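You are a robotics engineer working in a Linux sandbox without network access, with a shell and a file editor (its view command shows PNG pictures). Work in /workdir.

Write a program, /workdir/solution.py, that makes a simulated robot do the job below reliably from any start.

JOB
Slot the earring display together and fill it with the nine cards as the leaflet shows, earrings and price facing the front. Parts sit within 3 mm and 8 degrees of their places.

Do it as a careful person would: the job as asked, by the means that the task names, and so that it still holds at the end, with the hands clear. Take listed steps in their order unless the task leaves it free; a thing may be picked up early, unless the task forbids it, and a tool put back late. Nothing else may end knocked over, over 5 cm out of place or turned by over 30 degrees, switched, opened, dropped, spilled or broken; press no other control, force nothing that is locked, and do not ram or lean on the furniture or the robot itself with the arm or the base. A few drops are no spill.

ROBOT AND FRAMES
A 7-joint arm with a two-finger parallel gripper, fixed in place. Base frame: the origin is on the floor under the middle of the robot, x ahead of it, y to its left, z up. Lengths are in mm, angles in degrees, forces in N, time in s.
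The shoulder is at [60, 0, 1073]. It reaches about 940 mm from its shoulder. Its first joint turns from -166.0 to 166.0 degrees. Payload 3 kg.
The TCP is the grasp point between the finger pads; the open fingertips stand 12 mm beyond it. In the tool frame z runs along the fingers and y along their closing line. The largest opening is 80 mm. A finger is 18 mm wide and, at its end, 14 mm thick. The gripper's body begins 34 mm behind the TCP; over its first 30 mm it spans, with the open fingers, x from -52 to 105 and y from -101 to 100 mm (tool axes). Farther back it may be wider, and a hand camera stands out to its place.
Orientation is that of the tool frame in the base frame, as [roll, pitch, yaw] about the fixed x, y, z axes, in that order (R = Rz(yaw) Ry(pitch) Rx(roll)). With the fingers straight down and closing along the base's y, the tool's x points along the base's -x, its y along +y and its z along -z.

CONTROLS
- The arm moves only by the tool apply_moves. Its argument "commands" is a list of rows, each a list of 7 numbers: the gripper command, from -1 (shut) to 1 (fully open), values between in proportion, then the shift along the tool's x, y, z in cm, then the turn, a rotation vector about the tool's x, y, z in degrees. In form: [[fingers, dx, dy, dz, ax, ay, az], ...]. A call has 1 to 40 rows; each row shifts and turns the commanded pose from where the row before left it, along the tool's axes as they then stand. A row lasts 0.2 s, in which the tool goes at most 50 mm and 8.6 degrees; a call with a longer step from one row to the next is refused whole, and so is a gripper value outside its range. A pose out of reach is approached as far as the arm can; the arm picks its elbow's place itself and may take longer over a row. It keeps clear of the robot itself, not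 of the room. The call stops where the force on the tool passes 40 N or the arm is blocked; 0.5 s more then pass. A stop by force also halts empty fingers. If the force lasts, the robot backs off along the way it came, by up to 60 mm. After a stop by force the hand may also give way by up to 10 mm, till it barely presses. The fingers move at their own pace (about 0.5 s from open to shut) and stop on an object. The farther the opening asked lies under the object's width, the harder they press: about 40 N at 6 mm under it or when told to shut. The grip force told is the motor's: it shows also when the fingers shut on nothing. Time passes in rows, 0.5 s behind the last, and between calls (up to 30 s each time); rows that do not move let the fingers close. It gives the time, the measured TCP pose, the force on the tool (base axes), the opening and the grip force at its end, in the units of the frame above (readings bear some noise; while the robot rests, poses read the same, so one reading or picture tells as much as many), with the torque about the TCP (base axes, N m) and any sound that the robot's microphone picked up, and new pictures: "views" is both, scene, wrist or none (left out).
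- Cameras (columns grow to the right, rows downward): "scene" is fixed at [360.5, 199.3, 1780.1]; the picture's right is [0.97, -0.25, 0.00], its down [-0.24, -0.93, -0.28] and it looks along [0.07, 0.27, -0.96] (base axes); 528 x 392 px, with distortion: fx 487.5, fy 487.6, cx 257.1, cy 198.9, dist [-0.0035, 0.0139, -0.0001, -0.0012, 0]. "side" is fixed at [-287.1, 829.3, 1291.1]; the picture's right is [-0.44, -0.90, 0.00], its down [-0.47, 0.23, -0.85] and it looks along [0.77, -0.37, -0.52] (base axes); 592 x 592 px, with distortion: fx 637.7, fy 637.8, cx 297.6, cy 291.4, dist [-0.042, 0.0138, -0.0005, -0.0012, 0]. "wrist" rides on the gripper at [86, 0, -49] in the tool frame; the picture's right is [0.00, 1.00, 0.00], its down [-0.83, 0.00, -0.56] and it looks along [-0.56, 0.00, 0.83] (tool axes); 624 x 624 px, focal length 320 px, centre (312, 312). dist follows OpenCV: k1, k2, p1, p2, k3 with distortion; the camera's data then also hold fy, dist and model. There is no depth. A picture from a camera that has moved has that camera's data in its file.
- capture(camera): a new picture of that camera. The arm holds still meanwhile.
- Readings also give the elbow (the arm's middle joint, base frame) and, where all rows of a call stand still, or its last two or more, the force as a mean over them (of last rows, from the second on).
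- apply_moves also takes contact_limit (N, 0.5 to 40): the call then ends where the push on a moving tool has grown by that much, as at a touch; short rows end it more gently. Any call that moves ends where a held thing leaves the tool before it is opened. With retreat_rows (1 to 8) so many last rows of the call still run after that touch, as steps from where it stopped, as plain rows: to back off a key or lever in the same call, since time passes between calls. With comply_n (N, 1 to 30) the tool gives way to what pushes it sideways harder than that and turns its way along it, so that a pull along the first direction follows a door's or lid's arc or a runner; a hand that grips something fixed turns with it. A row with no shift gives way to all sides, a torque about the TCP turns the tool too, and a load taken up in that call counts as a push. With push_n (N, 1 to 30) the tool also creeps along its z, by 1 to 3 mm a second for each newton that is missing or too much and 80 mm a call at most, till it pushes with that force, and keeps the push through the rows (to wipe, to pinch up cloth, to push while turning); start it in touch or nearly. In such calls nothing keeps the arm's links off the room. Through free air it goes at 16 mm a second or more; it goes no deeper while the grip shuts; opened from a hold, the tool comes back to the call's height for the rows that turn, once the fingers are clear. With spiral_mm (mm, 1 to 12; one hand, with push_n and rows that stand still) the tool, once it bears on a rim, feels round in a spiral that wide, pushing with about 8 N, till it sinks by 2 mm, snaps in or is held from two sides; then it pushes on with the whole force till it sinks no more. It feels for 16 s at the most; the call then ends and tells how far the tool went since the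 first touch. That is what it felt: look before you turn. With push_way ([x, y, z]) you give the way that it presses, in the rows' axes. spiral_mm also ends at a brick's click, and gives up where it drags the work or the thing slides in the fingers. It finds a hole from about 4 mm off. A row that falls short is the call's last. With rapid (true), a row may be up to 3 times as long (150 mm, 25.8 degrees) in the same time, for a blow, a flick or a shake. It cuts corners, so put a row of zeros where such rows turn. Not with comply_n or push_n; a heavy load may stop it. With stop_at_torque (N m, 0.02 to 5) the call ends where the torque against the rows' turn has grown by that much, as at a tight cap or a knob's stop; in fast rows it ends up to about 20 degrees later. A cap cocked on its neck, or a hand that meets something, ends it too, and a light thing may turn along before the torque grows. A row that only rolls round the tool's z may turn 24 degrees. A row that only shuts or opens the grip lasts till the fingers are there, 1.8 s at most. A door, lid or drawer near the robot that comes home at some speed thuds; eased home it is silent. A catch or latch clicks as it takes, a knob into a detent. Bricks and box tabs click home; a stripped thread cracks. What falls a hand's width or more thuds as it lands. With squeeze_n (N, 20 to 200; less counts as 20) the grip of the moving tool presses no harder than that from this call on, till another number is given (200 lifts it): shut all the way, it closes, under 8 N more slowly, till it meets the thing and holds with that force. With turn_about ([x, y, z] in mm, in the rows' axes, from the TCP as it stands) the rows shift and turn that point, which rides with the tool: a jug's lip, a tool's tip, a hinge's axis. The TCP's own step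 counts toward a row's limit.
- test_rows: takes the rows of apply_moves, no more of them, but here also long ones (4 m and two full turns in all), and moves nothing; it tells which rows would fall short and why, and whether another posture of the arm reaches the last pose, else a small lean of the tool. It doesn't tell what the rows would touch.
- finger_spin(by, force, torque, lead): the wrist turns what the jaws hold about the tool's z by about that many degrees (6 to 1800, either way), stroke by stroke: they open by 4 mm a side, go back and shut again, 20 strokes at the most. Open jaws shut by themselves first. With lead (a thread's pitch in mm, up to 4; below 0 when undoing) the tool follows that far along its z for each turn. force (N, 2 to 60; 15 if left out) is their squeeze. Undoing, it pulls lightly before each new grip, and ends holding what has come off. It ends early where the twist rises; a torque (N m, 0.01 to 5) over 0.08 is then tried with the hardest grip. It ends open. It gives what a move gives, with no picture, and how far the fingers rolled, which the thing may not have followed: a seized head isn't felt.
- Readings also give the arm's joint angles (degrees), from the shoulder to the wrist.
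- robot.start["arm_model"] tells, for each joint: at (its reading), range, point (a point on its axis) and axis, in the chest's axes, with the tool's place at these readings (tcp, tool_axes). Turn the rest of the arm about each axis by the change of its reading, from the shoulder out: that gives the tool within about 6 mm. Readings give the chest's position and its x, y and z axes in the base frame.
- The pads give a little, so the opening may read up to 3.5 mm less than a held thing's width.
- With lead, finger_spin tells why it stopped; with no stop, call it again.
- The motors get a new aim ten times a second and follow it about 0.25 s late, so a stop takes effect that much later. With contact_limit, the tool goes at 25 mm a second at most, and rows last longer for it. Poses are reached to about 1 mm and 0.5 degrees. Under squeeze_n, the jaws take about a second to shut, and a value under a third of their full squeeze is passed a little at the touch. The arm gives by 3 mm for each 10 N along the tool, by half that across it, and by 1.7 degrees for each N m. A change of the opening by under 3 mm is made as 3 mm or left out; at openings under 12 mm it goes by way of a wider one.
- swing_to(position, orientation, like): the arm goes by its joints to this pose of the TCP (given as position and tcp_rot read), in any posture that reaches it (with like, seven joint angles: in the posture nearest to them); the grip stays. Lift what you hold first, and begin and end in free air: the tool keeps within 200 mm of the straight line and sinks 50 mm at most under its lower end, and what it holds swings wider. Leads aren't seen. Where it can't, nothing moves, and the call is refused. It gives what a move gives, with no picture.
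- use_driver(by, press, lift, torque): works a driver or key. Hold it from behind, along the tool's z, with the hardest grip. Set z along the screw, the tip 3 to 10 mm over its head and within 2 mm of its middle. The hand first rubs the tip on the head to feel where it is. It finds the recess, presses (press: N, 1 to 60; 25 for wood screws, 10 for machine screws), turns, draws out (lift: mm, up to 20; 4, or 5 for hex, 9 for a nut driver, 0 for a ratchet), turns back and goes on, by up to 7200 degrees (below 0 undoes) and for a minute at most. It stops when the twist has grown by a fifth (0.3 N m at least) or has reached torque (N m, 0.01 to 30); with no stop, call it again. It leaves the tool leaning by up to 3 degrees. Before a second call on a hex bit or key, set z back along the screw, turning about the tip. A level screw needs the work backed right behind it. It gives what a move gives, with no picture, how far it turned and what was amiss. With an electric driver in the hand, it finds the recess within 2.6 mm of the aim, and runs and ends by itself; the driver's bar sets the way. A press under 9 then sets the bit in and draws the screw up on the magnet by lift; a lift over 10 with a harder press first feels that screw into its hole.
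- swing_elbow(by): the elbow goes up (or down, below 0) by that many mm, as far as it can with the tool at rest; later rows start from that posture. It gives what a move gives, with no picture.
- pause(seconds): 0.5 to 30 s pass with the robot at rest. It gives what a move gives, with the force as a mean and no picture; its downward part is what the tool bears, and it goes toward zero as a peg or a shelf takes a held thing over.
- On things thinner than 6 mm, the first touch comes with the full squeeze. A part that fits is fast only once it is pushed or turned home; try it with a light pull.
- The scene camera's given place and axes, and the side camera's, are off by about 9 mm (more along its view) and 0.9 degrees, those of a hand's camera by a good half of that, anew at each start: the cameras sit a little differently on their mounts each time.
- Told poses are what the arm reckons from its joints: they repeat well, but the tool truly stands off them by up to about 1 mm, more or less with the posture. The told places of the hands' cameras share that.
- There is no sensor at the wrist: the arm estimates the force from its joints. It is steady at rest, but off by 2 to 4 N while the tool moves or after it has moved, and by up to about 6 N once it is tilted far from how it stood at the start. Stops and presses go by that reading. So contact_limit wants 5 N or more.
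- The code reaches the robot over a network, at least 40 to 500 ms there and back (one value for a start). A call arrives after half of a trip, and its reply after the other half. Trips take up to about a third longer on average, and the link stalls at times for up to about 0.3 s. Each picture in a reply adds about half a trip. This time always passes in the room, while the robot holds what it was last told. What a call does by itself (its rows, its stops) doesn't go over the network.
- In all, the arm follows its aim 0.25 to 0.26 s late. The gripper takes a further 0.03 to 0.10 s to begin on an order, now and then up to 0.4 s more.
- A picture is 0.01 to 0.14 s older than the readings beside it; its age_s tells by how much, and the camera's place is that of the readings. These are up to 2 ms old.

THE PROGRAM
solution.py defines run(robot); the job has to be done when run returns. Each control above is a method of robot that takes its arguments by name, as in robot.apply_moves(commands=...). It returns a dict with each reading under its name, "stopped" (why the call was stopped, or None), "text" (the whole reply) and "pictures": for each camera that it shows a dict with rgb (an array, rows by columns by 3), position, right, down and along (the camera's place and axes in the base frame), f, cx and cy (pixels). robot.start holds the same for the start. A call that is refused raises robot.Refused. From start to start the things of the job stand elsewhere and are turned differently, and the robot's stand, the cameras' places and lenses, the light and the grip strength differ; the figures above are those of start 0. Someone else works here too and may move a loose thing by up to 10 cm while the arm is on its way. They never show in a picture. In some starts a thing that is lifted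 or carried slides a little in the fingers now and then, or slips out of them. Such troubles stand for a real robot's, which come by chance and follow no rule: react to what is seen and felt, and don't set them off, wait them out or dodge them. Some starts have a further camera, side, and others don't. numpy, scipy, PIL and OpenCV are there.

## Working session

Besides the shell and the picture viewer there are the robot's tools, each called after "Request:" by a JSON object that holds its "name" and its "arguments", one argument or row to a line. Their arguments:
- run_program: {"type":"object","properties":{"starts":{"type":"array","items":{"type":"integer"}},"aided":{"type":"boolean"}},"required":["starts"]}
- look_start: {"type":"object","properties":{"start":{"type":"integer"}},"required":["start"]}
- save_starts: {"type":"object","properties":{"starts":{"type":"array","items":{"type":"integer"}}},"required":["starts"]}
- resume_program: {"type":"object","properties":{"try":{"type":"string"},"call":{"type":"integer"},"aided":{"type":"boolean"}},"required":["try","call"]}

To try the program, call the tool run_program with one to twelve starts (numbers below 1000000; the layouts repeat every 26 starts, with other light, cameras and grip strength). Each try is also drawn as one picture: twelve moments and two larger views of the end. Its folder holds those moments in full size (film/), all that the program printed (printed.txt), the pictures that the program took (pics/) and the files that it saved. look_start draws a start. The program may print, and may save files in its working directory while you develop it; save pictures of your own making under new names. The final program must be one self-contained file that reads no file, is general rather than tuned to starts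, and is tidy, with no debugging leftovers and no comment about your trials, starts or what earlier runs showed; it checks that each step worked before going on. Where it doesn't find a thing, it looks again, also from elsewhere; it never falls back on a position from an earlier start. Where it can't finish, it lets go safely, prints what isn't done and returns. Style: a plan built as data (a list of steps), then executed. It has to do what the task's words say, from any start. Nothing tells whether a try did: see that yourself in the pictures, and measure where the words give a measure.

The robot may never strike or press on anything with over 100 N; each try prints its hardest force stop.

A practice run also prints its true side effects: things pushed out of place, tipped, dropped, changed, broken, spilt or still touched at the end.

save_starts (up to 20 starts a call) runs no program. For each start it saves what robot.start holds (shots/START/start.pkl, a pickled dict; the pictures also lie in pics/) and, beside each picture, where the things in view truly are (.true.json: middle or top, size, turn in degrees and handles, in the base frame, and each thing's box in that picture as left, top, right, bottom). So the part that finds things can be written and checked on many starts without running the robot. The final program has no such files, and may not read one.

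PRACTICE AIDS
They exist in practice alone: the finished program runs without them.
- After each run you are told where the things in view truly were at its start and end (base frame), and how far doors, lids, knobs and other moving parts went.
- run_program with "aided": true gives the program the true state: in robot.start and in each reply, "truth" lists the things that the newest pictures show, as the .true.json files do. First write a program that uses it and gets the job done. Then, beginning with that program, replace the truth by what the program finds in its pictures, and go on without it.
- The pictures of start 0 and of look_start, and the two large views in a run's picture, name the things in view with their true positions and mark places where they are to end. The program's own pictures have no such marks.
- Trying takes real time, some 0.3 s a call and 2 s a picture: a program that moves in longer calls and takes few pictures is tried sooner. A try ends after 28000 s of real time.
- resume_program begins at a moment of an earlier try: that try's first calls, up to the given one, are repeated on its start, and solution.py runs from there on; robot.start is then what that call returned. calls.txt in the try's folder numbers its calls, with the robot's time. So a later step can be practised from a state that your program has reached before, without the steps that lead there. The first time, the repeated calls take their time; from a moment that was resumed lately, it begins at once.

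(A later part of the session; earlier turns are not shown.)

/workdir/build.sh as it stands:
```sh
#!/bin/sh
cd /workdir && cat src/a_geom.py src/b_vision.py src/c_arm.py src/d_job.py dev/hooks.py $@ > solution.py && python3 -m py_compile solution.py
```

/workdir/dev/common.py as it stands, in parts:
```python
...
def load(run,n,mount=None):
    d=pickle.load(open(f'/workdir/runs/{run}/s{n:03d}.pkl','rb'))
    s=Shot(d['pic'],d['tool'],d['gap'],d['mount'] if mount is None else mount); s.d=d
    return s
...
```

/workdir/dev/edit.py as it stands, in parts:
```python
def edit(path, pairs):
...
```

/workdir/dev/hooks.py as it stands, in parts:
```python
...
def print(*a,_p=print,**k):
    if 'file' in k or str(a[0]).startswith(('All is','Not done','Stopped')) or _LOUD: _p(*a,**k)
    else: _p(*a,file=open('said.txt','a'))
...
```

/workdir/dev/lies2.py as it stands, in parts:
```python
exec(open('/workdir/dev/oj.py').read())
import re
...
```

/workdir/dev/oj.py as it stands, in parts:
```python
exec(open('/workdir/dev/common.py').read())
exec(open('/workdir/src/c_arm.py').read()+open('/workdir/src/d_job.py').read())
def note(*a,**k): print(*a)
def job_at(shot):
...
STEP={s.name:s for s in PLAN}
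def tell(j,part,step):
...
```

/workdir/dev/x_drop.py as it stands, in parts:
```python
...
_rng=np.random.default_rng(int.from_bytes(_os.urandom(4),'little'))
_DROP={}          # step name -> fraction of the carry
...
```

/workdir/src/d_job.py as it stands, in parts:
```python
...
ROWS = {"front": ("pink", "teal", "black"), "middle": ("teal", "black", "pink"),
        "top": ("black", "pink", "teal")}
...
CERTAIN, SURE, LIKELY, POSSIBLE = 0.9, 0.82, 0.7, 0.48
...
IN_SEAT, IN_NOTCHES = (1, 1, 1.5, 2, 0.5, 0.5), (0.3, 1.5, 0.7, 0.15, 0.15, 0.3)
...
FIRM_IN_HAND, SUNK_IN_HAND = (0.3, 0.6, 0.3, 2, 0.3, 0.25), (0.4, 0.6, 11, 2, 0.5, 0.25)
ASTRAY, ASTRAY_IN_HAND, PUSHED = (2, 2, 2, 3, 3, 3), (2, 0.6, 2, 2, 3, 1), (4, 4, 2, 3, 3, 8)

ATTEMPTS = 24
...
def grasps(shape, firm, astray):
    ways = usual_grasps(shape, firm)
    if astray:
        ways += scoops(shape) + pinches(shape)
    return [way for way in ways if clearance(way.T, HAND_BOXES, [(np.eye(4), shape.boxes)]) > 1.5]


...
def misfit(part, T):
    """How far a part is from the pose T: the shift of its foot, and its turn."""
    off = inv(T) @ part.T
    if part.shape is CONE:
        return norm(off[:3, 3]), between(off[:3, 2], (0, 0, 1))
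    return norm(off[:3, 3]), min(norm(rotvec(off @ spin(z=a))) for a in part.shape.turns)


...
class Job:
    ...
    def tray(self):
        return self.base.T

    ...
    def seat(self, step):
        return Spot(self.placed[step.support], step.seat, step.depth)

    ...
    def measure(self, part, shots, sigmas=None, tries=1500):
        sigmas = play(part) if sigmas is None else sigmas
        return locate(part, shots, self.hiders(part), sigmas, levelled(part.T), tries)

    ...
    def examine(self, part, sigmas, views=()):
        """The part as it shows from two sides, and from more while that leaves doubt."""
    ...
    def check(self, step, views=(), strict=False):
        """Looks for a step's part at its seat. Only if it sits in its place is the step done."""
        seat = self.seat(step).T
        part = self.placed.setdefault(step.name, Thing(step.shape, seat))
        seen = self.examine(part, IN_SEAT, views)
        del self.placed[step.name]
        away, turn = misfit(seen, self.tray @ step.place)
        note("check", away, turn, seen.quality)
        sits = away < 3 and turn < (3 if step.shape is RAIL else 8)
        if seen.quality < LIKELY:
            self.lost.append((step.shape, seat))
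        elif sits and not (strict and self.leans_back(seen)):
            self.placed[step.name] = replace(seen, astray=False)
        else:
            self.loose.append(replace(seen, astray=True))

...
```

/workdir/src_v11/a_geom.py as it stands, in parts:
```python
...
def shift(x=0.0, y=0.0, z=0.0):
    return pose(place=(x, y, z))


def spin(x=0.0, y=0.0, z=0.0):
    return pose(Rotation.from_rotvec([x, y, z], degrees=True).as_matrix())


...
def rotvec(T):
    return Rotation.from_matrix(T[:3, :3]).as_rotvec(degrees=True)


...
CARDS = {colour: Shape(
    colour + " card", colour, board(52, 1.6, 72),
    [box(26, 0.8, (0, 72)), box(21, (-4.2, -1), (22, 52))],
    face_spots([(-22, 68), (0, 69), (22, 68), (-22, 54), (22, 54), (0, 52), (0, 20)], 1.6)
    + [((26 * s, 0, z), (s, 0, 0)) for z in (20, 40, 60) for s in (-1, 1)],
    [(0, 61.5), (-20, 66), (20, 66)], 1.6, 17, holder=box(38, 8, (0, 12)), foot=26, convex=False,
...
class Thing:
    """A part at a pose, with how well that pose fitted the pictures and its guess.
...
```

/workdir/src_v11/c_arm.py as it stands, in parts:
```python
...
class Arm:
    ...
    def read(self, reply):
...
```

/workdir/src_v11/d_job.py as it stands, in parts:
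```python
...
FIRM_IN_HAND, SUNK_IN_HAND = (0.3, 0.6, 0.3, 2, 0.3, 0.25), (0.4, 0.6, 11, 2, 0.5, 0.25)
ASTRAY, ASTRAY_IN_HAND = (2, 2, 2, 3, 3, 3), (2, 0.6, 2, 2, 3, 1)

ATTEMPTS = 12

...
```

View /workdir/v1.png

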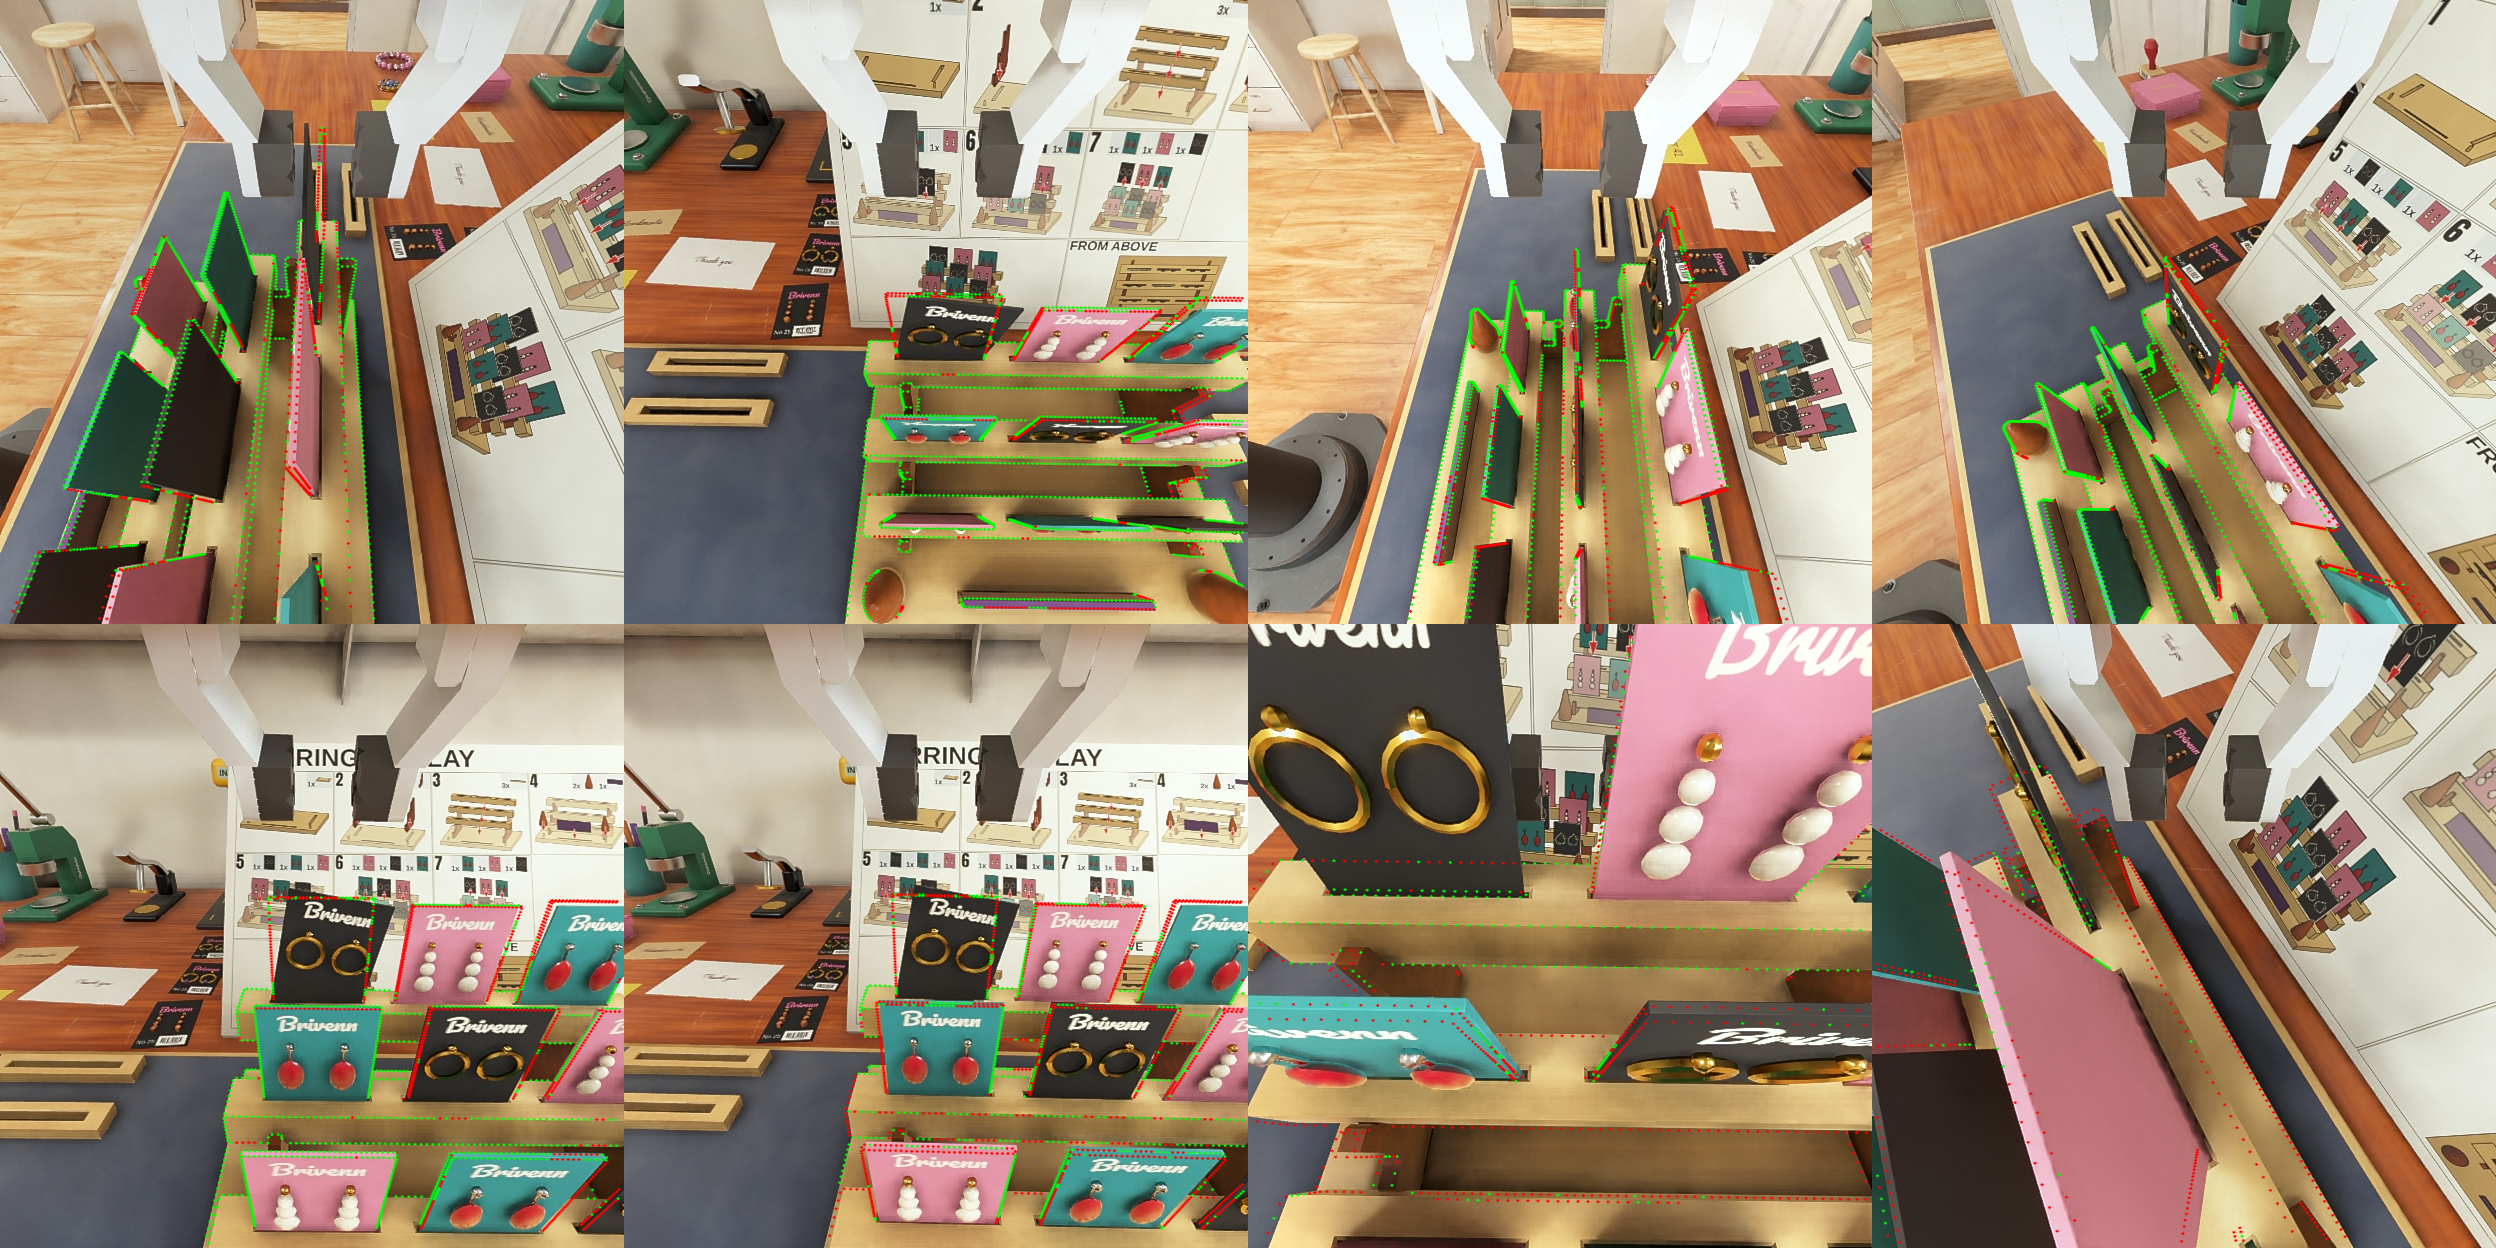

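```bash
cd /workdir && python3 - <<'EOF'
exec(open('dev/edit.py').read())
edit('src/d_job.py',[
("""        seen = self.examine(part, IN_SEAT, views)
        del self.placed[step.name]
""","""        seen = self.examine(part, IN_SEAT, views)
        if seen.quality < LIKELY:
            part.astray = True
            seen = self.examine(part, ASKEW)
        del self.placed[step.name]
"""),
("""ASTRAY, ASTRAY_IN_HAND, PUSHED = (2, 2, 2, 3, 3, 3), (2, 0.6, 2, 2, 3, 1), (4, 4, 2, 3, 3, 8)
""","""ASTRAY, ASTRAY_IN_HAND = (2, 2, 2, 3, 3, 3), (2, 0.6, 2, 2, 3, 1)
ASKEW, PUSHED = (2, 1, 4, 3, 5, 1), (4, 4, 2, 3, 3, 8)
"""),
])
EOF
cat > /tmp/c.py <<'EOF'
exec(open('/workdir/dev/oj.py').read())
np.set_printoptions(precision=1,suppress=True)
run='061_start60'
j=job_at(load(run,88)); st=STEP['black card of the top row']; seat=j.seat(st).T; j.placed.pop(st.name,None)
part=Thing(st.shape,seat,astray=True)
for ns in ((85,87,88),(85,86,87,88)):
  for k in (1,2):
    shots=[load(run,n) for n in ns]
    seen=j.measure(part,shots,np.multiply(ASKEW,k)); print(ns,k,misfit(seen,j.tray@st.place),seen.quality,rotvec(inv(seat)@seen.T))
tell(j,replace(seen,astray=True),st)
# empty seat: false positives?
for r,ns in (('061_start60',(8,9,10,11)),):
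    j=job_at(load(r,ns[0])); j.placed.pop(st.name,None); part=Thing(st.shape,j.seat(st).T,astray=True)
    seen=j.measure(part,[load(r,n) for n in ns],np.multiply(ASKEW,2)); print('empty',seen.quality)
# card across two racks
j=job_at(load(run,35)); j.loose=[]
T=j.tray@shift(344.9,27.2,14.7)@spin(z=-5)@spin(x=5)@spin(x=90)@shift(z=-36)
p=Thing(st.shape,T,astray=True); print((inv(j.tray)@T)[:3,1],(inv(j.tray)@T)[:3,2]); tell(j,p,st)
st.shape.rims=st.shape.rims+[(s*26,z,s*90) for s in (-1,1) for z in (24,36,48)]; grasps.cache_clear(); tell(j,p,st)
EOF
python3 /tmp/c.py
```

```text
(85, 87, 88) 1 (np.float64(4.766242504544046), np.float64(11.361484308168135)) 0.9561161729570937 [ 5.4 10.1  0.5]
(85, 87, 88) 2 (np.float64(4.7935110630385), np.float64(11.4254722933051)) 0.955766094509269 [ 5.4 10.2  0.5]
(85, 86, 87, 88) 1 (np.float64(4.907811130900984), np.float64(11.50012594894694)) 0.8302366309814444 [ 5.7 10.1  0.8]
(85, 86, 87, 88) 2 (np.float64(4.850072468201581), np.float64(11.538460901768673)) 0.8243253070630457 [ 5.5 10.2  1.1]
   grasp [ 0.  -0.  67.5] [-0.  0. -1.] lean 11 open 17 slant 0 risk 0 -> [-69.4  53.2  95.9] [0. 0. 1.] 10 3.6s
empty 0.1080060580146883
[-0.  -0.1  1. ] [-0.1 -1.  -0.1]
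   push [383.9  33.2  24.5] [302.9  30.5  24.5] 8.8s
   push [383.9  33.2  24.5] [302.9  30.5  24.5] 13.6s
```

```bash
cd /workdir && cat > dev/x_full.py <<'EOF'

for _c in CARDS:
    _DROP[f"{_c} card of the {_rng.choice(list(ROWS))} row"]=_rng.uniform(0.05,0.7)
EOF
./build.sh dev/x_drop.py dev/x_full.py
```

```text
(no output)
```

Request:
{"name": "run_program", "arguments": {
  "starts": [64,67,68,71,73,76,62,63]
}}

```text
start 64: the program ran to its end; ended at 1625 s after 822 calls; force stops 0; side effects: none; picture: runs/062_start64/film.png
truly, at the start (base frame, mm): stepped side middle [395.0, 684.0, 805.0], turned -135.0 degrees; stepped side middle [426.0, 716.0, 805.0], turned -135.0 degrees; slotted rail middle [298.0, 583.0, 769.0], turned -44.0 degrees; pink display card middle [689.0, 308.0, 795.0], turned -45.0 degrees; teal display card middle [742.0, 254.0, 795.0], turned -45.0 degrees; black display card middle [795.0, 201.0, 795.0], turned -45.0 degrees; slotted rail middle [330.0, 615.0, 769.0], turned -46.0 degrees; teal display card middle [777.0, 289.0, 795.0], turned -45.0 degrees; black display card middle [831.0, 236.0, 795.0], turned -45.0 degrees; pink display card middle [724.0, 343.0, 795.0], turned -45.0 degrees; slotted rail middle [361.0, 647.0, 769.0], turned -45.0 degrees; black display card middle [866.0, 271.0, 795.0], turned -45.0 degrees; pink display card middle [759.0, 378.0, 795.0], turned -45.0 degrees; teal display card middle [813.0, 325.0, 795.0], turned -45.0 degrees; price plaque middle [709.0, 221.0, 776.0], turned -45.0 degrees; ring cone middle [658.0, 225.0, 784.0], turned -126.0 degrees
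truly, at the end (base frame, mm): stepped side middle [502.0, 530.0, 809.0], turned -45.0 degrees; stepped side middle [629.0, 402.0, 809.0], turned -45.0 degrees; slotted rail middle [536.0, 436.0, 794.0], turned -45.0 degrees; pink display card middle [484.0, 482.0, 830.0], turned -45.0 degrees; teal display card middle [534.0, 433.0, 830.0], turned -45.0 degrees; black display card middle [583.0, 383.0, 830.0], turned -45.0 degrees; slotted rail middle [565.0, 465.0, 824.0], turned -45.0 degrees; teal display card middle [639.0, 440.0, 890.0], turned 135.0 degrees; black display card middle [562.0, 462.0, 860.0], turned -45.0 degrees; pink display card middle [611.0, 412.0, 860.0], turned -45.0 degrees; slotted rail middle [592.0, 493.0, 854.0], turned -45.0 degrees; black display card middle [539.0, 540.0, 890.0], turned -45.0 degrees; pink display card middle [590.0, 490.0, 890.0], turned -45.0 degrees; teal display card middle [513.0, 511.0, 860.0], turned -45.0 degrees; price plaque middle [507.0, 407.0, 780.0], turned -45.0 degrees; ring cone middle [581.0, 336.0, 798.0], turned -111.0 degrees
All is in place.

start 67: the program ran to its end; ended at 4396 s after 1795 calls; force stops 0; side effects: none; picture: runs/062_start67/film.png
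truly, at the start (base frame, mm): stepped side middle [359.0, 720.0, 805.0], turned -135.0 degrees; stepped side middle [391.0, 752.0, 805.0], turned -135.0 degrees; slotted rail middle [262.0, 619.0, 769.0], turned -44.0 degrees; pink display card middle [653.0, 343.0, 795.0], turned -45.0 degrees; teal display card middle [707.0, 290.0, 795.0], turned -45.0 degrees; black display card middle [760.0, 236.0, 795.0], turned -45.0 degrees; slotted rail middle [294.0, 651.0, 769.0], turned -46.0 degrees; teal display card middle [742.0, 325.0, 795.0], turned -45.0 degrees; black display card middle [795.0, 271.0, 795.0], turned -45.0 degrees; pink display card middle [688.0, 378.0, 795.0], turned -45.0 degrees; slotted rail middle [293.0, 728.0, 769.0], turned 129.0 degrees; black display card middle [831.0, 307.0, 795.0], turned -45.0 degrees; pink display card middle [724.0, 414.0, 795.0], turned -45.0 degrees; teal display card middle [777.0, 360.0, 795.0], turned -45.0 degrees; price plaque middle [674.0, 257.0, 776.0], turned -45.0 degrees; ring cone middle [561.0, 269.0, 784.0], turned 76.0 degrees
truly, at the end (base frame, mm): stepped side middle [463.0, 565.0, 809.0], turned -45.0 degrees; stepped side middle [591.0, 438.0, 809.0], turned -45.0 degrees; slotted rail middle [497.0, 472.0, 794.0], turned -45.0 degrees; pink display card middle [445.0, 518.0, 830.0], turned -45.0 degrees; teal display card middle [494.0, 470.0, 830.0], turned -45.0 degrees; black display card middle [544.0, 420.0, 830.0], turned -45.0 degrees; slotted rail middle [525.0, 501.0, 824.0], turned -45.0 degrees; teal display card middle [473.0, 547.0, 860.0], turned -45.0 degrees; black display card middle [674.0, 479.0, 768.0], turned 144.0 degrees; pink display card middle [551.0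, 525.0, 890.0], turned -45.0 degrees; slotted rail middle [554.0, 529.0, 854.0], turned 135.0 degrees; black display card middle [523.0, 497.0, 860.0], turned -45.0 degrees; pink display card middle [572.0, 448.0, 860.0], turned -45.0 degrees; teal display card middle [600.0, 477.0, 890.0], turned -45.0 degrees; price plaque middle [468.0, 443.0, 780.0], turned -45.0 degrees; ring cone middle [397.0, 516.0, 798.0], turned 107.0 degrees
Stopped: the black card of the top row could not be fitted
Not done: black card of the top row

start 68: the program ran to its end; ended at 2766 s after 1105 calls; force stops 1, the hardest at 40 N; side effects: none; picture: runs/062_start68/film.png
truly, at the start (base frame, mm): stepped side middle [253.0, 685.0, 805.0], turned -135.0 degrees; stepped side middle [285.0, 716.0, 805.0], turned -135.0 degrees; slotted rail middle [134.0, 583.0, 769.0], turned 138.0 degrees; pink display card middle [547.0, 308.0, 795.0], turned -45.0 degrees; teal display card middle [601.0, 254.0, 795.0], turned -45.0 degrees; black display card middle [654.0, 201.0, 795.0], turned -45.0 degrees; slotted rail middle [188.0, 615.0, 769.0], turned -46.0 degrees; teal display card middle [636.0, 290.0, 795.0], turned -45.0 degrees; black display card middle [689.0, 236.0, 795.0], turned -45.0 degrees; pink display card middle [582.0, 343.0, 795.0], turned -45.0 degrees; slotted rail middle [220.0, 647.0, 769.0], turned -45.0 degrees; black display card middle [725.0, 271.0, 795.0], turned -45.0 degrees; pink display card middle [618.0, 378.0, 795.0], turned -45.0 degrees; teal display card middle [671.0, 325.0, 795.0], turned -45.0 degrees; price plaque middle [568.0, 221.0, 776.0], turned -45.0 degrees; ring cone middle [606.0, 104.0, 784.0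], turned 29.0 degrees
truly, at the end (base frame, mm): stepped side middle [361.0, 530.0, 809.0], turned -45.0 degrees; stepped side middle [488.0, 403.0, 809.0], turned -45.0 degrees; slotted rail middle [395.0, 437.0, 794.0], turned 135.0 degrees; pink display card middle [494.0, 270.0, 764.0], turned -58.0 degrees; teal display card middle [392.0, 433.0, 830.0], turned -45.0 degrees; black display card middle [442.0, 384.0, 830.0], turned -45.0 degrees; slotted rail middle [423.0, 465.0, 824.0], turned -45.0 degrees; teal display card middle [370.0, 512.0, 860.0], turned -45.0 degrees; black display card middle [621.0, 237.0, 773.0], turned -45.0 degrees; pink display card middle [343.0, 483.0, 830.0], turned -45.0 degrees; slotted rail middle [451.0, 494.0, 854.0], turned -45.0 degrees; black display card middle [420.0, 462.0, 860.0], turned -45.0 degrees; pink display card middle [550.0, 353.0, 772.0], turned 27.0 degrees; teal display card middle [670.0, 324.0, 795.0], turned -45.0 degrees; price plaque middle [365.0, 407.0, 780.0], turned -45.0 degrees; ring cone middle [438.0, 337.0, 798.0], turned 57.0 degrees
Stopped: the pink card of the middle row could not be fitted
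Not done: pink card of the middle row, pink card of the top row, teal card of the top row, black card of the top row

start 71: the program ran to its end; ended at 5361 s after 2060 calls; force stops 0; side effects: none; picture: runs/062_start71/film.png
truly, at the start (base frame, mm): stepped side middle [359.0, 578.0, 805.0], turned -135.0 degrees; stepped side middle [391.0, 610.0, 805.0], turned -135.0 degrees; slotted rail middle [262.0, 477.0, 769.0], turned -44.0 degrees; pink display card middle [653.0, 201.0, 795.0], turned -45.0 degrees; teal display card middle [707.0, 148.0, 795.0], turned -45.0 degrees; black display card middle [760.0, 95.0, 795.0], turned -45.0 degrees; slotted rail middle [294.0, 509.0, 769.0], turned -46.0 degrees; teal display card middle [742.0, 183.0, 795.0], turned -45.0 degrees; black display card middle [795.0, 130.0, 795.0], turned -45.0 degrees; pink display card middle [689.0, 237.0, 795.0], turned -45.0 degrees; slotted rail middle [326.0, 541.0, 769.0], turned -45.0 degrees; black display card middle [831.0, 165.0, 795.0], turned -45.0 degrees; pink display card middle [724.0, 272.0, 795.0], turned -45.0 degrees; teal display card middle [777.0, 219.0, 795.0], turned -45.0 degrees; price plaque middle [674.0, 115.0, 776.0], turned -45.0 degrees; ring cone middle [638.0, 66.0, 784.0], turned 62.0 degrees
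truly, at the end (base frame, mm): stepped side middle [462.0, 425.0, 809.0], turned -45.0 degrees; stepped side middle [589.0, 298.0, 809.0], turned -45.0 degrees; slotted rail middle [496.0, 332.0, 794.0], turned -45.0 degrees; pink display card middle [444.0, 378.0, 830.0], turned -45.0 degrees; teal display card middle [493.0, 329.0, 830.0], turned -45.0 degrees; black display card middle [543.0, 279.0, 830.0], turned -45.0 degrees; slotted rail middle [524.0, 360.0, 824.0], turned -45.0 degrees; teal display card middle [471.0, 406.0, 860.0], turned -45.0 degrees; black display card middle [521.0, 356.0, 860.0], turned -45.0 degrees; pink display card middle [571.0, 307.0, 860.0], turned -45.0 degrees; slotted rail middle [552.0, 388.0, 854.0], turned -45.0 degrees; black display card middle [500.0, 434.0, 890.0], turned -45.0 degrees; pink display card middle [661.0, 286.0, 770.0], turned -75.0 degrees; teal display card middle [607.0, 246.0, 774.0], turned 7.0 degrees; price plaque middle [467.0, 303.0, 780.0], turned -45.0 degrees; ring cone middle [541.0, 232.0, 798.0], turned 94.0 degrees
Stopped: the pink card of the top row could not be fitted
Not done: pink card of the top row, teal card of the top row

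start 73: the program ran to its end; ended at 2980 s after 1030 calls; force stops 0; side effects: none; picture: runs/062_start73/film.png
truly, at the start (base frame, mm): stepped side middle [394.0, 685.0, 805.0], turned -135.0 degrees; stepped side middle [426.0, 716.0, 805.0], turned -135.0 degrees; slotted rail middle [298.0, 583.0, 769.0], turned -44.0 degrees; pink display card middle [688.0, 308.0, 795.0], turned -45.0 degrees; teal display card middle [742.0, 254.0, 795.0], turned -45.0 degrees; black display card middle [795.0, 201.0, 795.0], turned -45.0 degrees; slotted rail middle [329.0, 615.0, 769.0], turned -46.0 degrees; teal display card middle [777.0, 290.0, 795.0], turned -45.0 degrees; black display card middle [831.0, 236.0, 795.0], turned -45.0 degrees; pink display card middle [724.0, 343.0, 795.0], turned -45.0 degrees; slotted rail middle [361.0, 647.0, 769.0], turned -45.0 degrees; black display card middle [866.0, 271.0, 795.0], turned -45.0 degrees; pink display card middle [759.0, 378.0, 795.0], turned -45.0 degrees; teal display card middle [813.0, 325.0, 795.0], turned -45.0 degrees; price plaque middle [709.0, 221.0, 776.0], turned -45.0 degrees; ring cone middle [624.0, 245.0, 784.0], turned -11.0 degrees
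truly, at the end (base frame, mm): stepped side middle [500.0, 529.0, 809.0], turned -45.0 degrees; stepped side middle [627.0, 401.0, 809.0], turned -45.0 degrees; slotted rail middle [534.0, 435.0, 794.0], turned -45.0 degrees; pink display card middle [482.0, 482.0, 830.0], turned -45.0 degrees; teal display card middle [608.0, 277.0, 762.0], turned -44.0 degrees; black display card middle [737.0, 210.0, 769.0], turned -45.0 degrees; slotted rail middle [562.0, 464.0, 824.0], turned -45.0 degrees; teal display card middle [532.0, 432.0, 830.0], turned -45.0 degrees; black display card middle [580.0, 382.0, 830.0], turned -45.0 degrees; pink display card middle [609.0, 410.0, 860.0], turned -45.0 degrees; slotted rail middle [591.0, 491.0, 854.0], turned -46.0 degrees; black display card middle [690.0, 368.0, 773.0], turned -48.0 degrees; pink display card middle [756.0, 374.0, 795.0], turned -45.0 degrees; teal display card middle [510.0, 510.0, 860.0], turned -45.0 degrees; price plaque middle [505.0, 406.0, 780.0], turned -45.0 degrees; ring cone middle [434.0, 480.0, 798.0], turned 19.0 degrees
Stopped: the black card of the middle row could not be fitted
Not done: black card of the middle row, pink card of the top row, teal card of the top row, black card of the top row

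start 76: the program ran to its end; ended at 3507 s after 1455 calls; force stops 0; side effects: none; picture: runs/062_start76/film.png
truly, at the start (base frame, mm): stepped side middle [324.0, 614.0, 805.0], turned -135.0 degrees; stepped side middle [356.0, 646.0, 805.0], turned -135.0 degrees; slotted rail middle [227.0, 513.0, 769.0], turned -44.0 degrees; pink display card middle [618.0, 237.0, 795.0], turned -45.0 degrees; teal display card middle [671.0, 183.0, 795.0], turned -45.0 degrees; black display card middle [725.0, 130.0, 795.0], turned -45.0 degrees; slotted rail middle [259.0, 544.0, 769.0], turned -46.0 degrees; teal display card middle [707.0, 219.0, 795.0], turned -45.0 degrees; black display card middle [760.0, 165.0, 795.0], turned -45.0 degrees; pink display card middle [653.0, 272.0, 795.0], turned -45.0 degrees; slotted rail middle [291.0, 576.0, 769.0], turned -45.0 degrees; black display card middle [795.0, 201.0, 795.0], turned -45.0 degrees; pink display card middle [689.0, 308.0, 795.0], turned -45.0 degrees; teal display card middle [742.0, 254.0, 795.0], turned -45.0 degrees; price plaque middle [639.0, 151.0, 776.0], turned -45.0 degrees; ring cone middle [650.0, 35.0, 784.0], turned 46.0 degrees
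truly, at the end (base frame, mm): stepped side middle [426.0, 455.0, 809.0], turned -46.0 degrees; stepped side middle [550.0, 324.0, 809.0], turned -46.0 degrees; slotted rail middle [458.0, 360.0, 794.0], turned -46.0 degrees; pink display card middle [406.0, 408.0, 830.0], turned -46.0 degrees; teal display card middle [455.0, 357.0, 830.0], turned -46.0 degrees; black display card middle [504.0, 306.0, 830.0], turned -46.0 degrees; slotted rail middle [487.0, 388.0, 824.0], turned -46.0 degrees; teal display card middle [435.0, 436.0, 860.0], turned -46.0 degrees; black display card middle [594.0, 281.0, 766.0], turned -48.0 degrees; pink display card middle [532.0, 334.0, 860.0], turned -46.0 degrees; slotted rail middle [516.0, 416.0, 854.0], turned -46.0 degrees; black display card middle [484.0, 385.0, 860.0], turned -46.0 degrees; pink display card middle [513.0, 413.0, 890.0], turned -46.0 degrees; teal display card middle [562.0, 362.0, 890.0], turned -46.0 degrees; price plaque middle [428.0, 332.0, 780.0], turned -46.0 degrees; ring cone middle [358.0, 408.0, 798.0], turned -46.0 degrees
Stopped: the black card of the top row could not be fitted
Not done: black card of the top row

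start 62: the program ran to its end; ended at 2249 s after 1169 calls; force stops 1, the hardest at 40 N; side effects: none; picture: runs/062_start62/film.png
truly, at the start (base frame, mm): stepped side middle [289.0, 578.0, 805.0], turned -135.0 degrees; stepped side middle [320.0, 610.0, 805.0], turned -135.0 degrees; slotted rail middle [192.0, 477.0, 769.0], turned -44.0 degrees; pink display card middle [582.0, 201.0, 795.0], turned -45.0 degrees; teal display card middle [636.0, 148.0, 795.0], turned -45.0 degrees; black display card middle [689.0, 95.0, 795.0], turned -45.0 degrees; slotted rail middle [223.0, 509.0, 769.0], turned -46.0 degrees; teal display card middle [671.0, 183.0, 795.0], turned -45.0 degrees; black display card middle [725.0, 130.0, 795.0], turned -45.0 degrees; pink display card middle [618.0, 237.0, 795.0], turned -45.0 degrees; slotted rail middle [255.0, 541.0, 769.0], turned -45.0 degrees; black display card middle [760.0, 165.0, 795.0], turned -45.0 degrees; pink display card middle [653.0, 272.0, 795.0], turned -45.0 degrees; teal display card middle [707.0, 219.0, 795.0], turned -45.0 degrees; price plaque middle [603.0, 115.0, 776.0], turned -45.0 degrees; ring cone middle [817.0, 87.0, 763.0], turned -129.0 degrees
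truly, at the end (base frame, mm): stepped side middle [393.0, 422.0, 809.0], turned -46.0 degrees; stepped side middle [519.0, 293.0, 809.0], turned -46.0 degrees; slotted rail middle [427.0, 328.0, 794.0], turned -46.0 degrees; pink display card middle [374.0, 375.0, 830.0], turned -46.0 degrees; teal display card middle [423.0, 325.0, 830.0], turned -46.0 degrees; black display card middle [473.0, 275.0, 830.0], turned -46.0 degrees; slotted rail middle [455.0, 356.0, 824.0], turned -45.0 degrees; teal display card middle [402.0, 403.0, 860.0], turned -45.0 degrees; black display card middle [691.0, 56.0, 768.0], turned 47.0 degrees; pink display card middle [501.0, 303.0, 860.0], turned -45.0 degrees; slotted rail middle [484.0, 384.0, 854.0], turned -46.0 degrees; black display card middle [452.0, 352.0, 860.0], turned -45.0 degrees; pink display card middle [481.0, 381.0, 890.0], turned -46.0 degrees; teal display card middle [529.0, 331.0, 890.0], turned -46.0 degrees; price plaque middle [396.0, 299.0, 780.0], turned -46.0 degrees; ring cone middle [469.0, 228.0, 798.0], turned -178.0 degrees
Stopped: it found no way there; nothing moved
Not done: black card of the top row

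start 63: the program ran to its end; ended at 8210 s after 3180 calls; force stops 0; side effects: none; picture: runs/062_start63/film.png
truly, at the start (base frame, mm): stepped side middle [430.0, 649.0, 805.0], turned -135.0 degrees; stepped side middle [462.0, 681.0, 805.0], turned -135.0 degrees; slotted rail middle [333.0, 548.0, 769.0], turned -44.0 degrees; pink display card middle [724.0, 272.0, 795.0], turned -45.0 degrees; teal display card middle [777.0, 219.0, 795.0], turned -45.0 degrees; black display card middle [831.0, 165.0, 795.0], turned -45.0 degrees; slotted rail middle [365.0, 580.0, 769.0], turned -46.0 degrees; teal display card middle [813.0, 254.0, 795.0], turned -45.0 degrees; black display card middle [866.0, 201.0, 795.0], turned -45.0 degrees; pink display card middle [759.0, 308.0, 795.0], turned -45.0 degrees; slotted rail middle [397.0, 612.0, 769.0], turned -45.0 degrees; black display card middle [901.0, 236.0, 795.0], turned -45.0 degrees; pink display card middle [795.0, 343.0, 795.0], turned -45.0 degrees; teal display card middle [848.0, 289.0, 795.0], turned -45.0 degrees; price plaque middle [745.0, 186.0, 776.0], turned -45.0 degrees; ring cone middle [734.0, 151.0, 784.0], turned 175.0 degrees
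truly, at the end (base frame, mm): stepped side middle [537.0, 496.0, 809.0], turned -45.0 degrees; stepped side middle [664.0, 368.0, 809.0], turned -45.0 degrees; slotted rail middle [571.0, 402.0, 794.0], turned -45.0 degrees; pink display card middle [667.0, 259.0, 762.0], turned 2.0 degrees; teal display card middle [572.0, 403.0, 830.0], turned -45.0 degrees; black display card middle [618.0, 350.0, 830.0], turned -45.0 degrees; slotted rail middle [600.0, 431.0, 824.0], turned -45.0 degrees; teal display card middle [695.0, 339.0, 773.0], turned 22.0 degrees; black display card middle [600.0, 431.0, 860.0], turned -45.0 degrees; pink display card middle [522.0, 452.0, 830.0], turned -45.0 degrees; slotted rail middle [628.0, 459.0, 854.0], turned -45.0 degrees; black display card middle [576.0, 505.0, 890.0], turned -45.0 degrees; pink display card middle [645.0, 378.0, 860.0], turned -45.0 degrees; teal display card middle [551.0, 480.0, 860.0], turned -45.0 degrees; price plaque middle [542.0, 373.0, 780.0], turned -45.0 degrees; ring cone middle [615.0, 302.0, 798.0], turned -168.0 degrees
Stopped: the pink card of the top row could not be fitted
Not done: pink card of the top row, teal card of the top row
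```

```bash
cd /workdir; ./rc.sh '062_start6[478]' | cut -c1-1500; grep -h DROP runs/062_*/log.txt | cut -c1-100 | head -30
```

```text
## 062_start64
top rail: !missed rail RACKED [c162]gap21.6 in5 h-0 OK
pink front: !slipped  ? 
 [s92](56 -16 64)n(0 10 1)t(-3 -1 9) G(0 68)l15o17s0r0 [c331]gap0.8 in10 in4 h-1 OK
teal middle: !slipped  ? 
 [s143](146 1 24)n(3 5 8)t(-10 1 2) G(29 12)l35o14s22r0 [c515]gap0.4 stop(-259 -59 25) ? 
 [s155](-239 -94 4)n(0 0 10)t(0 -10 0) RACKED [c550]gap1.6 in3 h-1 OK
black middle: !slipped  ? 
 [s183](96 17 111)n(0 10 2)t(0 -2 10) G(20 72)l10o17s0r0 [c632]gap0.6 in9 in4 h0 OK
teal top: !does not sit in its plac OK
black top: !no can be taken RACKED [c795]gap1.6 in4 h-0 OK
## 062_start67
pink middle: !slipped  ? 
 [s108](199 8 15)n(0 1 10)t(0 -10 1) RACKED [c409]gap0.7 in4 h-1 OK
black middle: !slipped  ? 
 [s147](154 25 14)n(0 -1 -10)t(-4 -9 1) RACKED [c531]gap1.4 in6 in7 in4 h-1 OK
pink top: !missed  ? 
 [s188](180 33 16)n(0 0 -10)t(-1 10 0)q0.7 ? 
 [s196](180 33 16)n(0 0 -10)t(-1 10 0)q0.65 ? 
 [s208](180 33 16)n(0 0 -10)t(-1 10 0)q0.67 ? 
 [s216](180 33 15)n(0 0 -10)t(-1 10 0)q0.64 [c720]push(219 36 26)>(198 34) ? 
 [s241](157 37 14)n(5 -1 -9)t(2 10 0)q0.75 ? 
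 [s248](156 37 15)n(5 -1 -9)t(2 10 0)q0.83 G(34 69)l26o18s36r0 !lies otherwise than it s ? !no can be found ? 
 [s348](156 36 16)n(5 -1 -9)t(2 10 0)q0.83 G(34 62)l27o18s36r0 !lies otherwise than it s ? 
 [s373](156 37 15)n(4 -1 -9)t(2 10 0)q0.83 G(34 62)l27o18s36r0 !lies otherwise than it s ? 
 [s395](157 37 16)n(5 -1 -9)t(2 10 0)q0.65 ? 
 [s423](158 37 13)n(5 -1 -8)t(2 10 0)q0.82 ? 
 [s431](157 36 14)n(5 -1 -9)t(2 10 0)q0.77 [c1187]push(195 84 32)>(189 77) 
 [s435](156 36 14)n(5 -1 -9)t(2 10 0) ? 
 [s442](155 36 15)n(5 -1 -9)t(2 10 0)q0.82 G(36 62)l26o17s36r0 [c1228]gap0.7 stop(-334 -59 25) ? 
 [s454](-312 -98 1)n(0 0 -10)t(0 10 0) [c1254]push(-328 -49 12)>(-319 -77) 
 [s459](-310 -108 1)n(0 0 -10)t(0 -10 0)q0.7 ? 
 [s466](-310 -100 1)n(0 0 -10)t(0 10 0) [c1291]push(-314 -52 12)>(-312 -78) 
 [s470](-311 -124 1)n(0 0 -10)t(0 10 0) G(5 -7)l44o22s46r0 [c1323]gap0.3 stop(165 -102 68) ? 
 [s482](166 -88 5)n(0 0 10)t(0 -10 0) [c1345]push(185 -34 12)>(177 -56) 
 [s486](162 -106 5)n(0 0 10)t(0 -10 0) G(-3 82)l36o17s55r2 [c1373]gap0.0 !missed  ? 
 [s511](162 -103 4)n(0 0 10)t(0 -10 0) [c1422]push(119 -110 12)>(188 -114) 
 [s515](226 -104 5)n(0 0 10)t(0 -10 0) G(3 82)l36o17s55r2 [c1448]gap0.0 !missed  ? 
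 [s544](226 -105 5)n(0 0 10)t(0 -10 0) G(3 82)l36o17s55r2 [c1518]gap0.0 !missed  ? 
 [s565](226 -103 5)n(0 0 10)t(0 -10 0) [c1557]push(200 -50 12)>(205 -73) 
 [s569](234 -119 5)n(0 0 10)t(2 -10 0) G(-10 77)l45o19s46r0 [c1585]gap0.3 in9 in4 h0 OK
teal top: !slipped  RACKED [c1646]gap1.0 in5 h-2 OK
black top: !no can be taken ? 
 [s608](121 103 6)n(0 -4 -9)t(2 -9 4) !no can be taken
black top: !no can be taken ? 
 [s644](121 103 6)n(0 -4 -9)t(2 -9 4) !no can be taken
## 062_start68
pink front: !slipped  ? 
 [s85](198 -42 12)n(-2 -1 10)t(0 -10 -1) RACKED [c309]gap0.8 in7 in15 in4 h-0 OK
pink middle: !slipped  ? 
 [s127](198 -42 12)n(-2 -2 10)t(0 -10 -2) [c456]push(180 10 26)>(197 -69) ? 
 [s139](222 26 15)n(0 -1 10)t(7 -8 -1) [c487]push(281 3 27)>(226 12) 
 [s144](177 25 15)n(0 -1 10)t(9 -4 0) ? 
 [s151](197 -51 9)n(-2 0 10)t(1 -10 0) [c520]push(232 11 24)>(221 14) 
 [s155](169 24 15)n(0 -1 10)t(10 -3 0) [c539]push(217 4 24)>(211 -53) ? 
 [s167](190 -62 7)n(-1 0 10)t(-2 -10 0) [c571]push(156 -33 12)>(164 -39) short(-3 0 -0) 
 [s171](190 -62 6)n(-1 0 10)t(-2 -10 0) [c590]push(155 -42 15)>(163 -47) 
 [s175](190 -62 7)n(-1 0 10)t(-2 -10 0) [c605]push(153 -26 15)>(160 -33) 
 [s179](190 -62 7)n(-1 0 10)t(-2 -10 0) [c626]push(148 -47 15)>(156 -52) 
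 [s183](190 -63 6)n(-1 0 10)t(-2 -10 0) [c644]push(157 -35 12)>(165 -40) short(-4 -1 -0) 
 [s187](190 -63 6)n(-1 0 10)t(-2 -10 0) [c663]push(156 -43 15)>(164 -48) 
 [s191](190 -64 7)n(-1 0 10)t(-2 -10 0) [c681]push(153 -28 15)>(161 -36) 
 [s195](190 -64 6)n(-1 0 10)t(-2 -10 0) [c698]push(242 -26 12)>(226 -35) short(-12 -14 -11) 
 [s199](190 -64 6)n(-1 0 10)t(-2 -10 0) [c714]push(150 -43 15)>(158 -47) 
 [s203](190 -65 6)n(-1 0 10)t(-2 -10 0) [c733]push(157 -35 12)>(164 -41) short(-4 -0 -0) 
 [s207](190 -66 7)n(-1 0 10)t(-3 -10 0) [c748]push(156 -44 15)>(164 -49) [c752  passed its limit at 40 N ] 
 [s211](190 -66 7)n(-1 0 10)t(-3 -10 0) [c763]push(154 -29 15)>(162 -37) 
 [s215](190 -68 7)n(-1 0 10)t(-2 -10 0) [c783]push(228 -26 12)>(222 -34) short(8 5 -11) 
 [s219](190 -68 7)n(-1 0 10)t(-2 -10 0) [c801]push(228 -26 12)>(221 -35) 
 [s223](186 -73 6)n(-1 0 10)t(-2 -10 0) [c817]push(150 -63 15)>(158 -66) 
 [s228](188 -74 7)n(-1 0 10)t(-2 -10 0)q0.71 ? !no can be taken ? 
 [s270](169 24 14)n(0 -1 10)t(10 -3 0) !no can be taken
black middle: !slipped  ? 
 [s309](302 -8 15)n(0 0 10)t(0 -10 0) RACKED [c1032]gap0.8 in4 h-1 OK
pink middle: !no can be taken ? 
 [s341](169 24 15)n(0 -1 10)t(10 -3 0) !no can be taken
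[s119 c465] DROP black card of the middle row 0.58 (138.2 25.3 159.9)
[s159 c595] DROP pink card of the top row 0.47 (151.8 84.3 129.9)
[s217 c821] DROP teal card of the top row 0.45 (253.8 89.2 189.9)
[s67 c254] DROP pink card of the front row 0.53 (84.1 -13.5 98.9)
[s116 c424] DROP teal card of the middle row 0.61 (65.0 25.8 159.6)
[s563 c1628] DROP black card of the top row 0.48 (216.1 83.7 130.7)
[s74 c277] DROP pink card of the front row 0.58 (45.2 -16.9 99.4)
[s125 c466] DROP teal card of the middle row 0.53 (102.9 29.3 169.5)
[s165 c582] DROP black card of the middle row 0.68 (71.1 20.1 160.2)
[s90 c360] DROP pink card of the middle row 0.23 (199.3 44.5 109.7)
[s125 c471] DROP black card of the middle row 0.64 (102.7 22.5 159.7)
[s581 c1630] DROP teal card of the top row 0.46 (257.2 86.5 189.7)
[s109 c418] DROP pink card of the middle row 0.63 (118.5 43.7 130.3)
[s291 c985] DROP black card of the middle row 0.38 (279.4 38.1 159.8)
[s111 c443] DROP pink card of the top row 0.35 (198.4 94.4 130.4)
[s165 c578] DROP teal card of the top row 0.67 (153.4 70.6 129.6)
[s251 c850] DROP black card of the top row 0.11 (350.5 94.1 78.6)
[s75 c283] DROP teal card of the front row 0.66 (48.4 -22.5 130.2)
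[s148 c494] DROP pink card of the middle row 0.36 (198.4 44.7 129.7)
[s184 c605] DROP black card of the middle row 0.41 (279.6 77.7 169.2)
[s67 c256] DROP pink card of the front row 0.55 (44.7 -17.4 99.3)
[s118 c443] DROP teal card of the middle row 0.58 (65.5 26.2 169.6)
[s152 c545] DROP black card of the middle row 0.32 (330.5 43.0 169.7)
```

```bash
cd /workdir && ./rc.sh '062_start7*' | cut -c1-600;  ./rc.sh '062_start62' | cut -c1-600
```

```text
## 062_start71
pink top: !slipped  ? 
 [s129](200 58 15)n(0 1 10)t(0 -10 1) [c484]push(246 58 24)>(197 58) 
 [s133](157 67 14)n(0 1 10)t(-3 -10 1) !no can be taken ? 
 [s151](157 67 14)n(0 1 10)t(-3 -10 1) !no can be taken
teal top: !slipped  ? 
 [s183](191 35 18)n(2 0 10)t(4 -9 -1) [c617]push(230 38 24)>(169 34) 
 [s187](138 20 18)n(1 0 10)t(4 -9 -1) [c637]push(164 57 29)>(157 48) 
 [s191](138 14 18)n(1 -1 10)t(5 -9 -1) [c653]push(159 53 29)>(154 43) 
 [s195](139 8 18)n(-1 1 -10)t(-6 8 1) [c672]push(153 63 25)>(151 47) short(-4 -16 -2) 
 [s199](139 8 18)n(-1 1 -10)t(-6 8 1) [c686]push(143 73 27)>(142 65) short(-1 0 -3) 
 [s203](140 6 18)n(-1 1 -10)t(-6 8 1) [c704]push(160 42 29)>(156 33) 
 [s207](141 1 17)n(-1 1 -10)t(-7 7 1) [c725]push(157 46 27)>(154 35) 
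 [s211](140 -2 17)n(-1 0 -10)t(-8 6 1) [c740]push(159 40 27)>(156 34) 
 [s215](140 -2 16)n(-1 0 -10)t(-8 6 1) [c756]push(164 35 27)>(160 26) 
 [s219](139 -7 17)n(-1 0 -10)t(-8 6 1) !no can be taken ? 
 [s237](139 -6 17)n(-1 0 -10)t(-8 6 1) !no can be taken
black top: !slipped  RACKED [c866]gap0.7 in4 h-1 OK
teal top: !no can be taken ? 
 [s691](139 -9 16)n(-1 0 -10)t(-8 6 1) [c2044]push(145 44 15)>(144 37) short(-6 -7 -12) 
 [s695](139 -9 17)n(-1 0 -10)t(-8 6 1) !no can be taken
## 062_start73
teal front: !slipped  ? 
 [s93](83 -86 29)n(-4 -7 6)t(-3 -6 -8) G(-19 -5)l8o19s46r0 [c339]gap0.5 stop(165 -102 68) ? 
 [s105](164 -85 5)n(0 0 10)t(0 -10 0) RACKED [c372]gap0.7 in5 h-1 OK
black front: !slipped  ? RACKED [c460]gap0.7 in4 h-0 OK
pink middle: !slipped  RACKED [c518]gap0.7 in5 h-0 OK
black middle: !slipped  ? 
 [s210](293 43 15)n(0 0 10)t(0 -10 0) [c662]push(331 44 24)>(252 42) 
 [s214](216 39 15)n(0 0 10)t(0 -10 0) ? RACKED !is not where it was ? 
 [s264](215 39 15)n(0 0 10)t(0 -10 0) [c784]push(259 31 24)>(218 34) 
 [s268](178 40 15)n(0 0 10)t(0 -10 0) ? [c875]push(224 42 27)>(189 40) ? 
 [s316](157 37 16)n(-1 -4 9)t(0 -9 -4) !no can be taken ? 
 [s338](157 37 16)n(-1 -4 9)t(0 -9 -4) !no can be taken
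black middle: !no can be taken ? 
 [s374](157 37 16)n(1 4 -9)t(0 -9 -4) !no can be taken
## 062_start76
pink front: !slipped  ? 
 [s85](64 -57 43)n(1 -3 9)t(-6 -8 -2) G(3 76)l48o26s55r0 [c310]gap0.6 in15 in4 h-1 OK
teal middle: !slipped  ? 
 [s140](58 21 94)n(0 10 3)t(-3 -3 9) G(-19 72)l17o17s0r0 [c501]gap0.9 in9 in4 h-0 OK
black middle: !slipped  ? 
 [s170](320 9 15)n(0 1 10)t(-2 -10 1) RACKED [c595]gap0.9 in3 h-0 OK
black top: !no can be taken ? 
 [s398](151 19 9)n(2 0 -10)t(0 -10 0) [c1434]push(165 73 25)>(165 62) 
 [s402](152 18 9)n(2 0 -10)t(0 -10 0) !no can be taken
## 062_start62
black middle: !slipped  ? 
 [s137](151 -9 11)n(3 0 -9)t(0 -10 0)q0.82 G(-34 69)l34o45s36r0 [c527]gap0.7 stop(-311 -59 25) ? 
 [s149](-333 -93 1)n(0 0 -10)t(0 -10 0) RACKED [c562]gap0.9 in4 h-1 OK
pink top: !slipped  ? 
 [s177](158 50 16)n(-2 2 10)t(-3 -9 2) G(32 62)l32o45s46r4 [c645]gap0.7 stop(146 -59 25) ? 
 [s189](168 -94 5)n(0 0 10)t(0 -10 0) [c669]push(162 -40 12)>(164 -55) short(-1 -4 -0) 
 [s193](168 -104 5)n(0 0 10)t(0 -10 0) [c689]push(130 -103 15)>(211 -104) short(-12 0 5) 
 [s197](233 -103 5)n(0 0 10)t(0 -10 0) [c709]push(277 -90 12)>(262 -94) 
 [s201](221 -106 5)n(0 0 10)t(0 -10 0) [c729]push(194 -50 12)>(199 -71) [c734  passed its limit at 40 N ] 
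 [s205](229 -116 5)n(0 0 10)t(3 -10 0) G(3 80)l35o20s55r3 [c766]gap0.2 in10 in3 h-0 OK
teal top: !slipped  RACKED [c840]gap1.5 in3 h-1 OK
black top: !missed  ? 
 [s255](-291 -115 1)n(0 0 -10)t(-1 -10 0) [c980]push(-293 -62 12)>(-292 -72) 
 [s259](-291 -124 0)n(0 0 -10)t(-1 -10 0) G(10 80)l35o26s55r3 [c1017]gap0.2 in11 in6 h8 h7 h7 h6 h7 h5 h7 in6 h5 h5 h5 h4 h5 h3 h6 in9 in6 h5 h5 h5 h3
```

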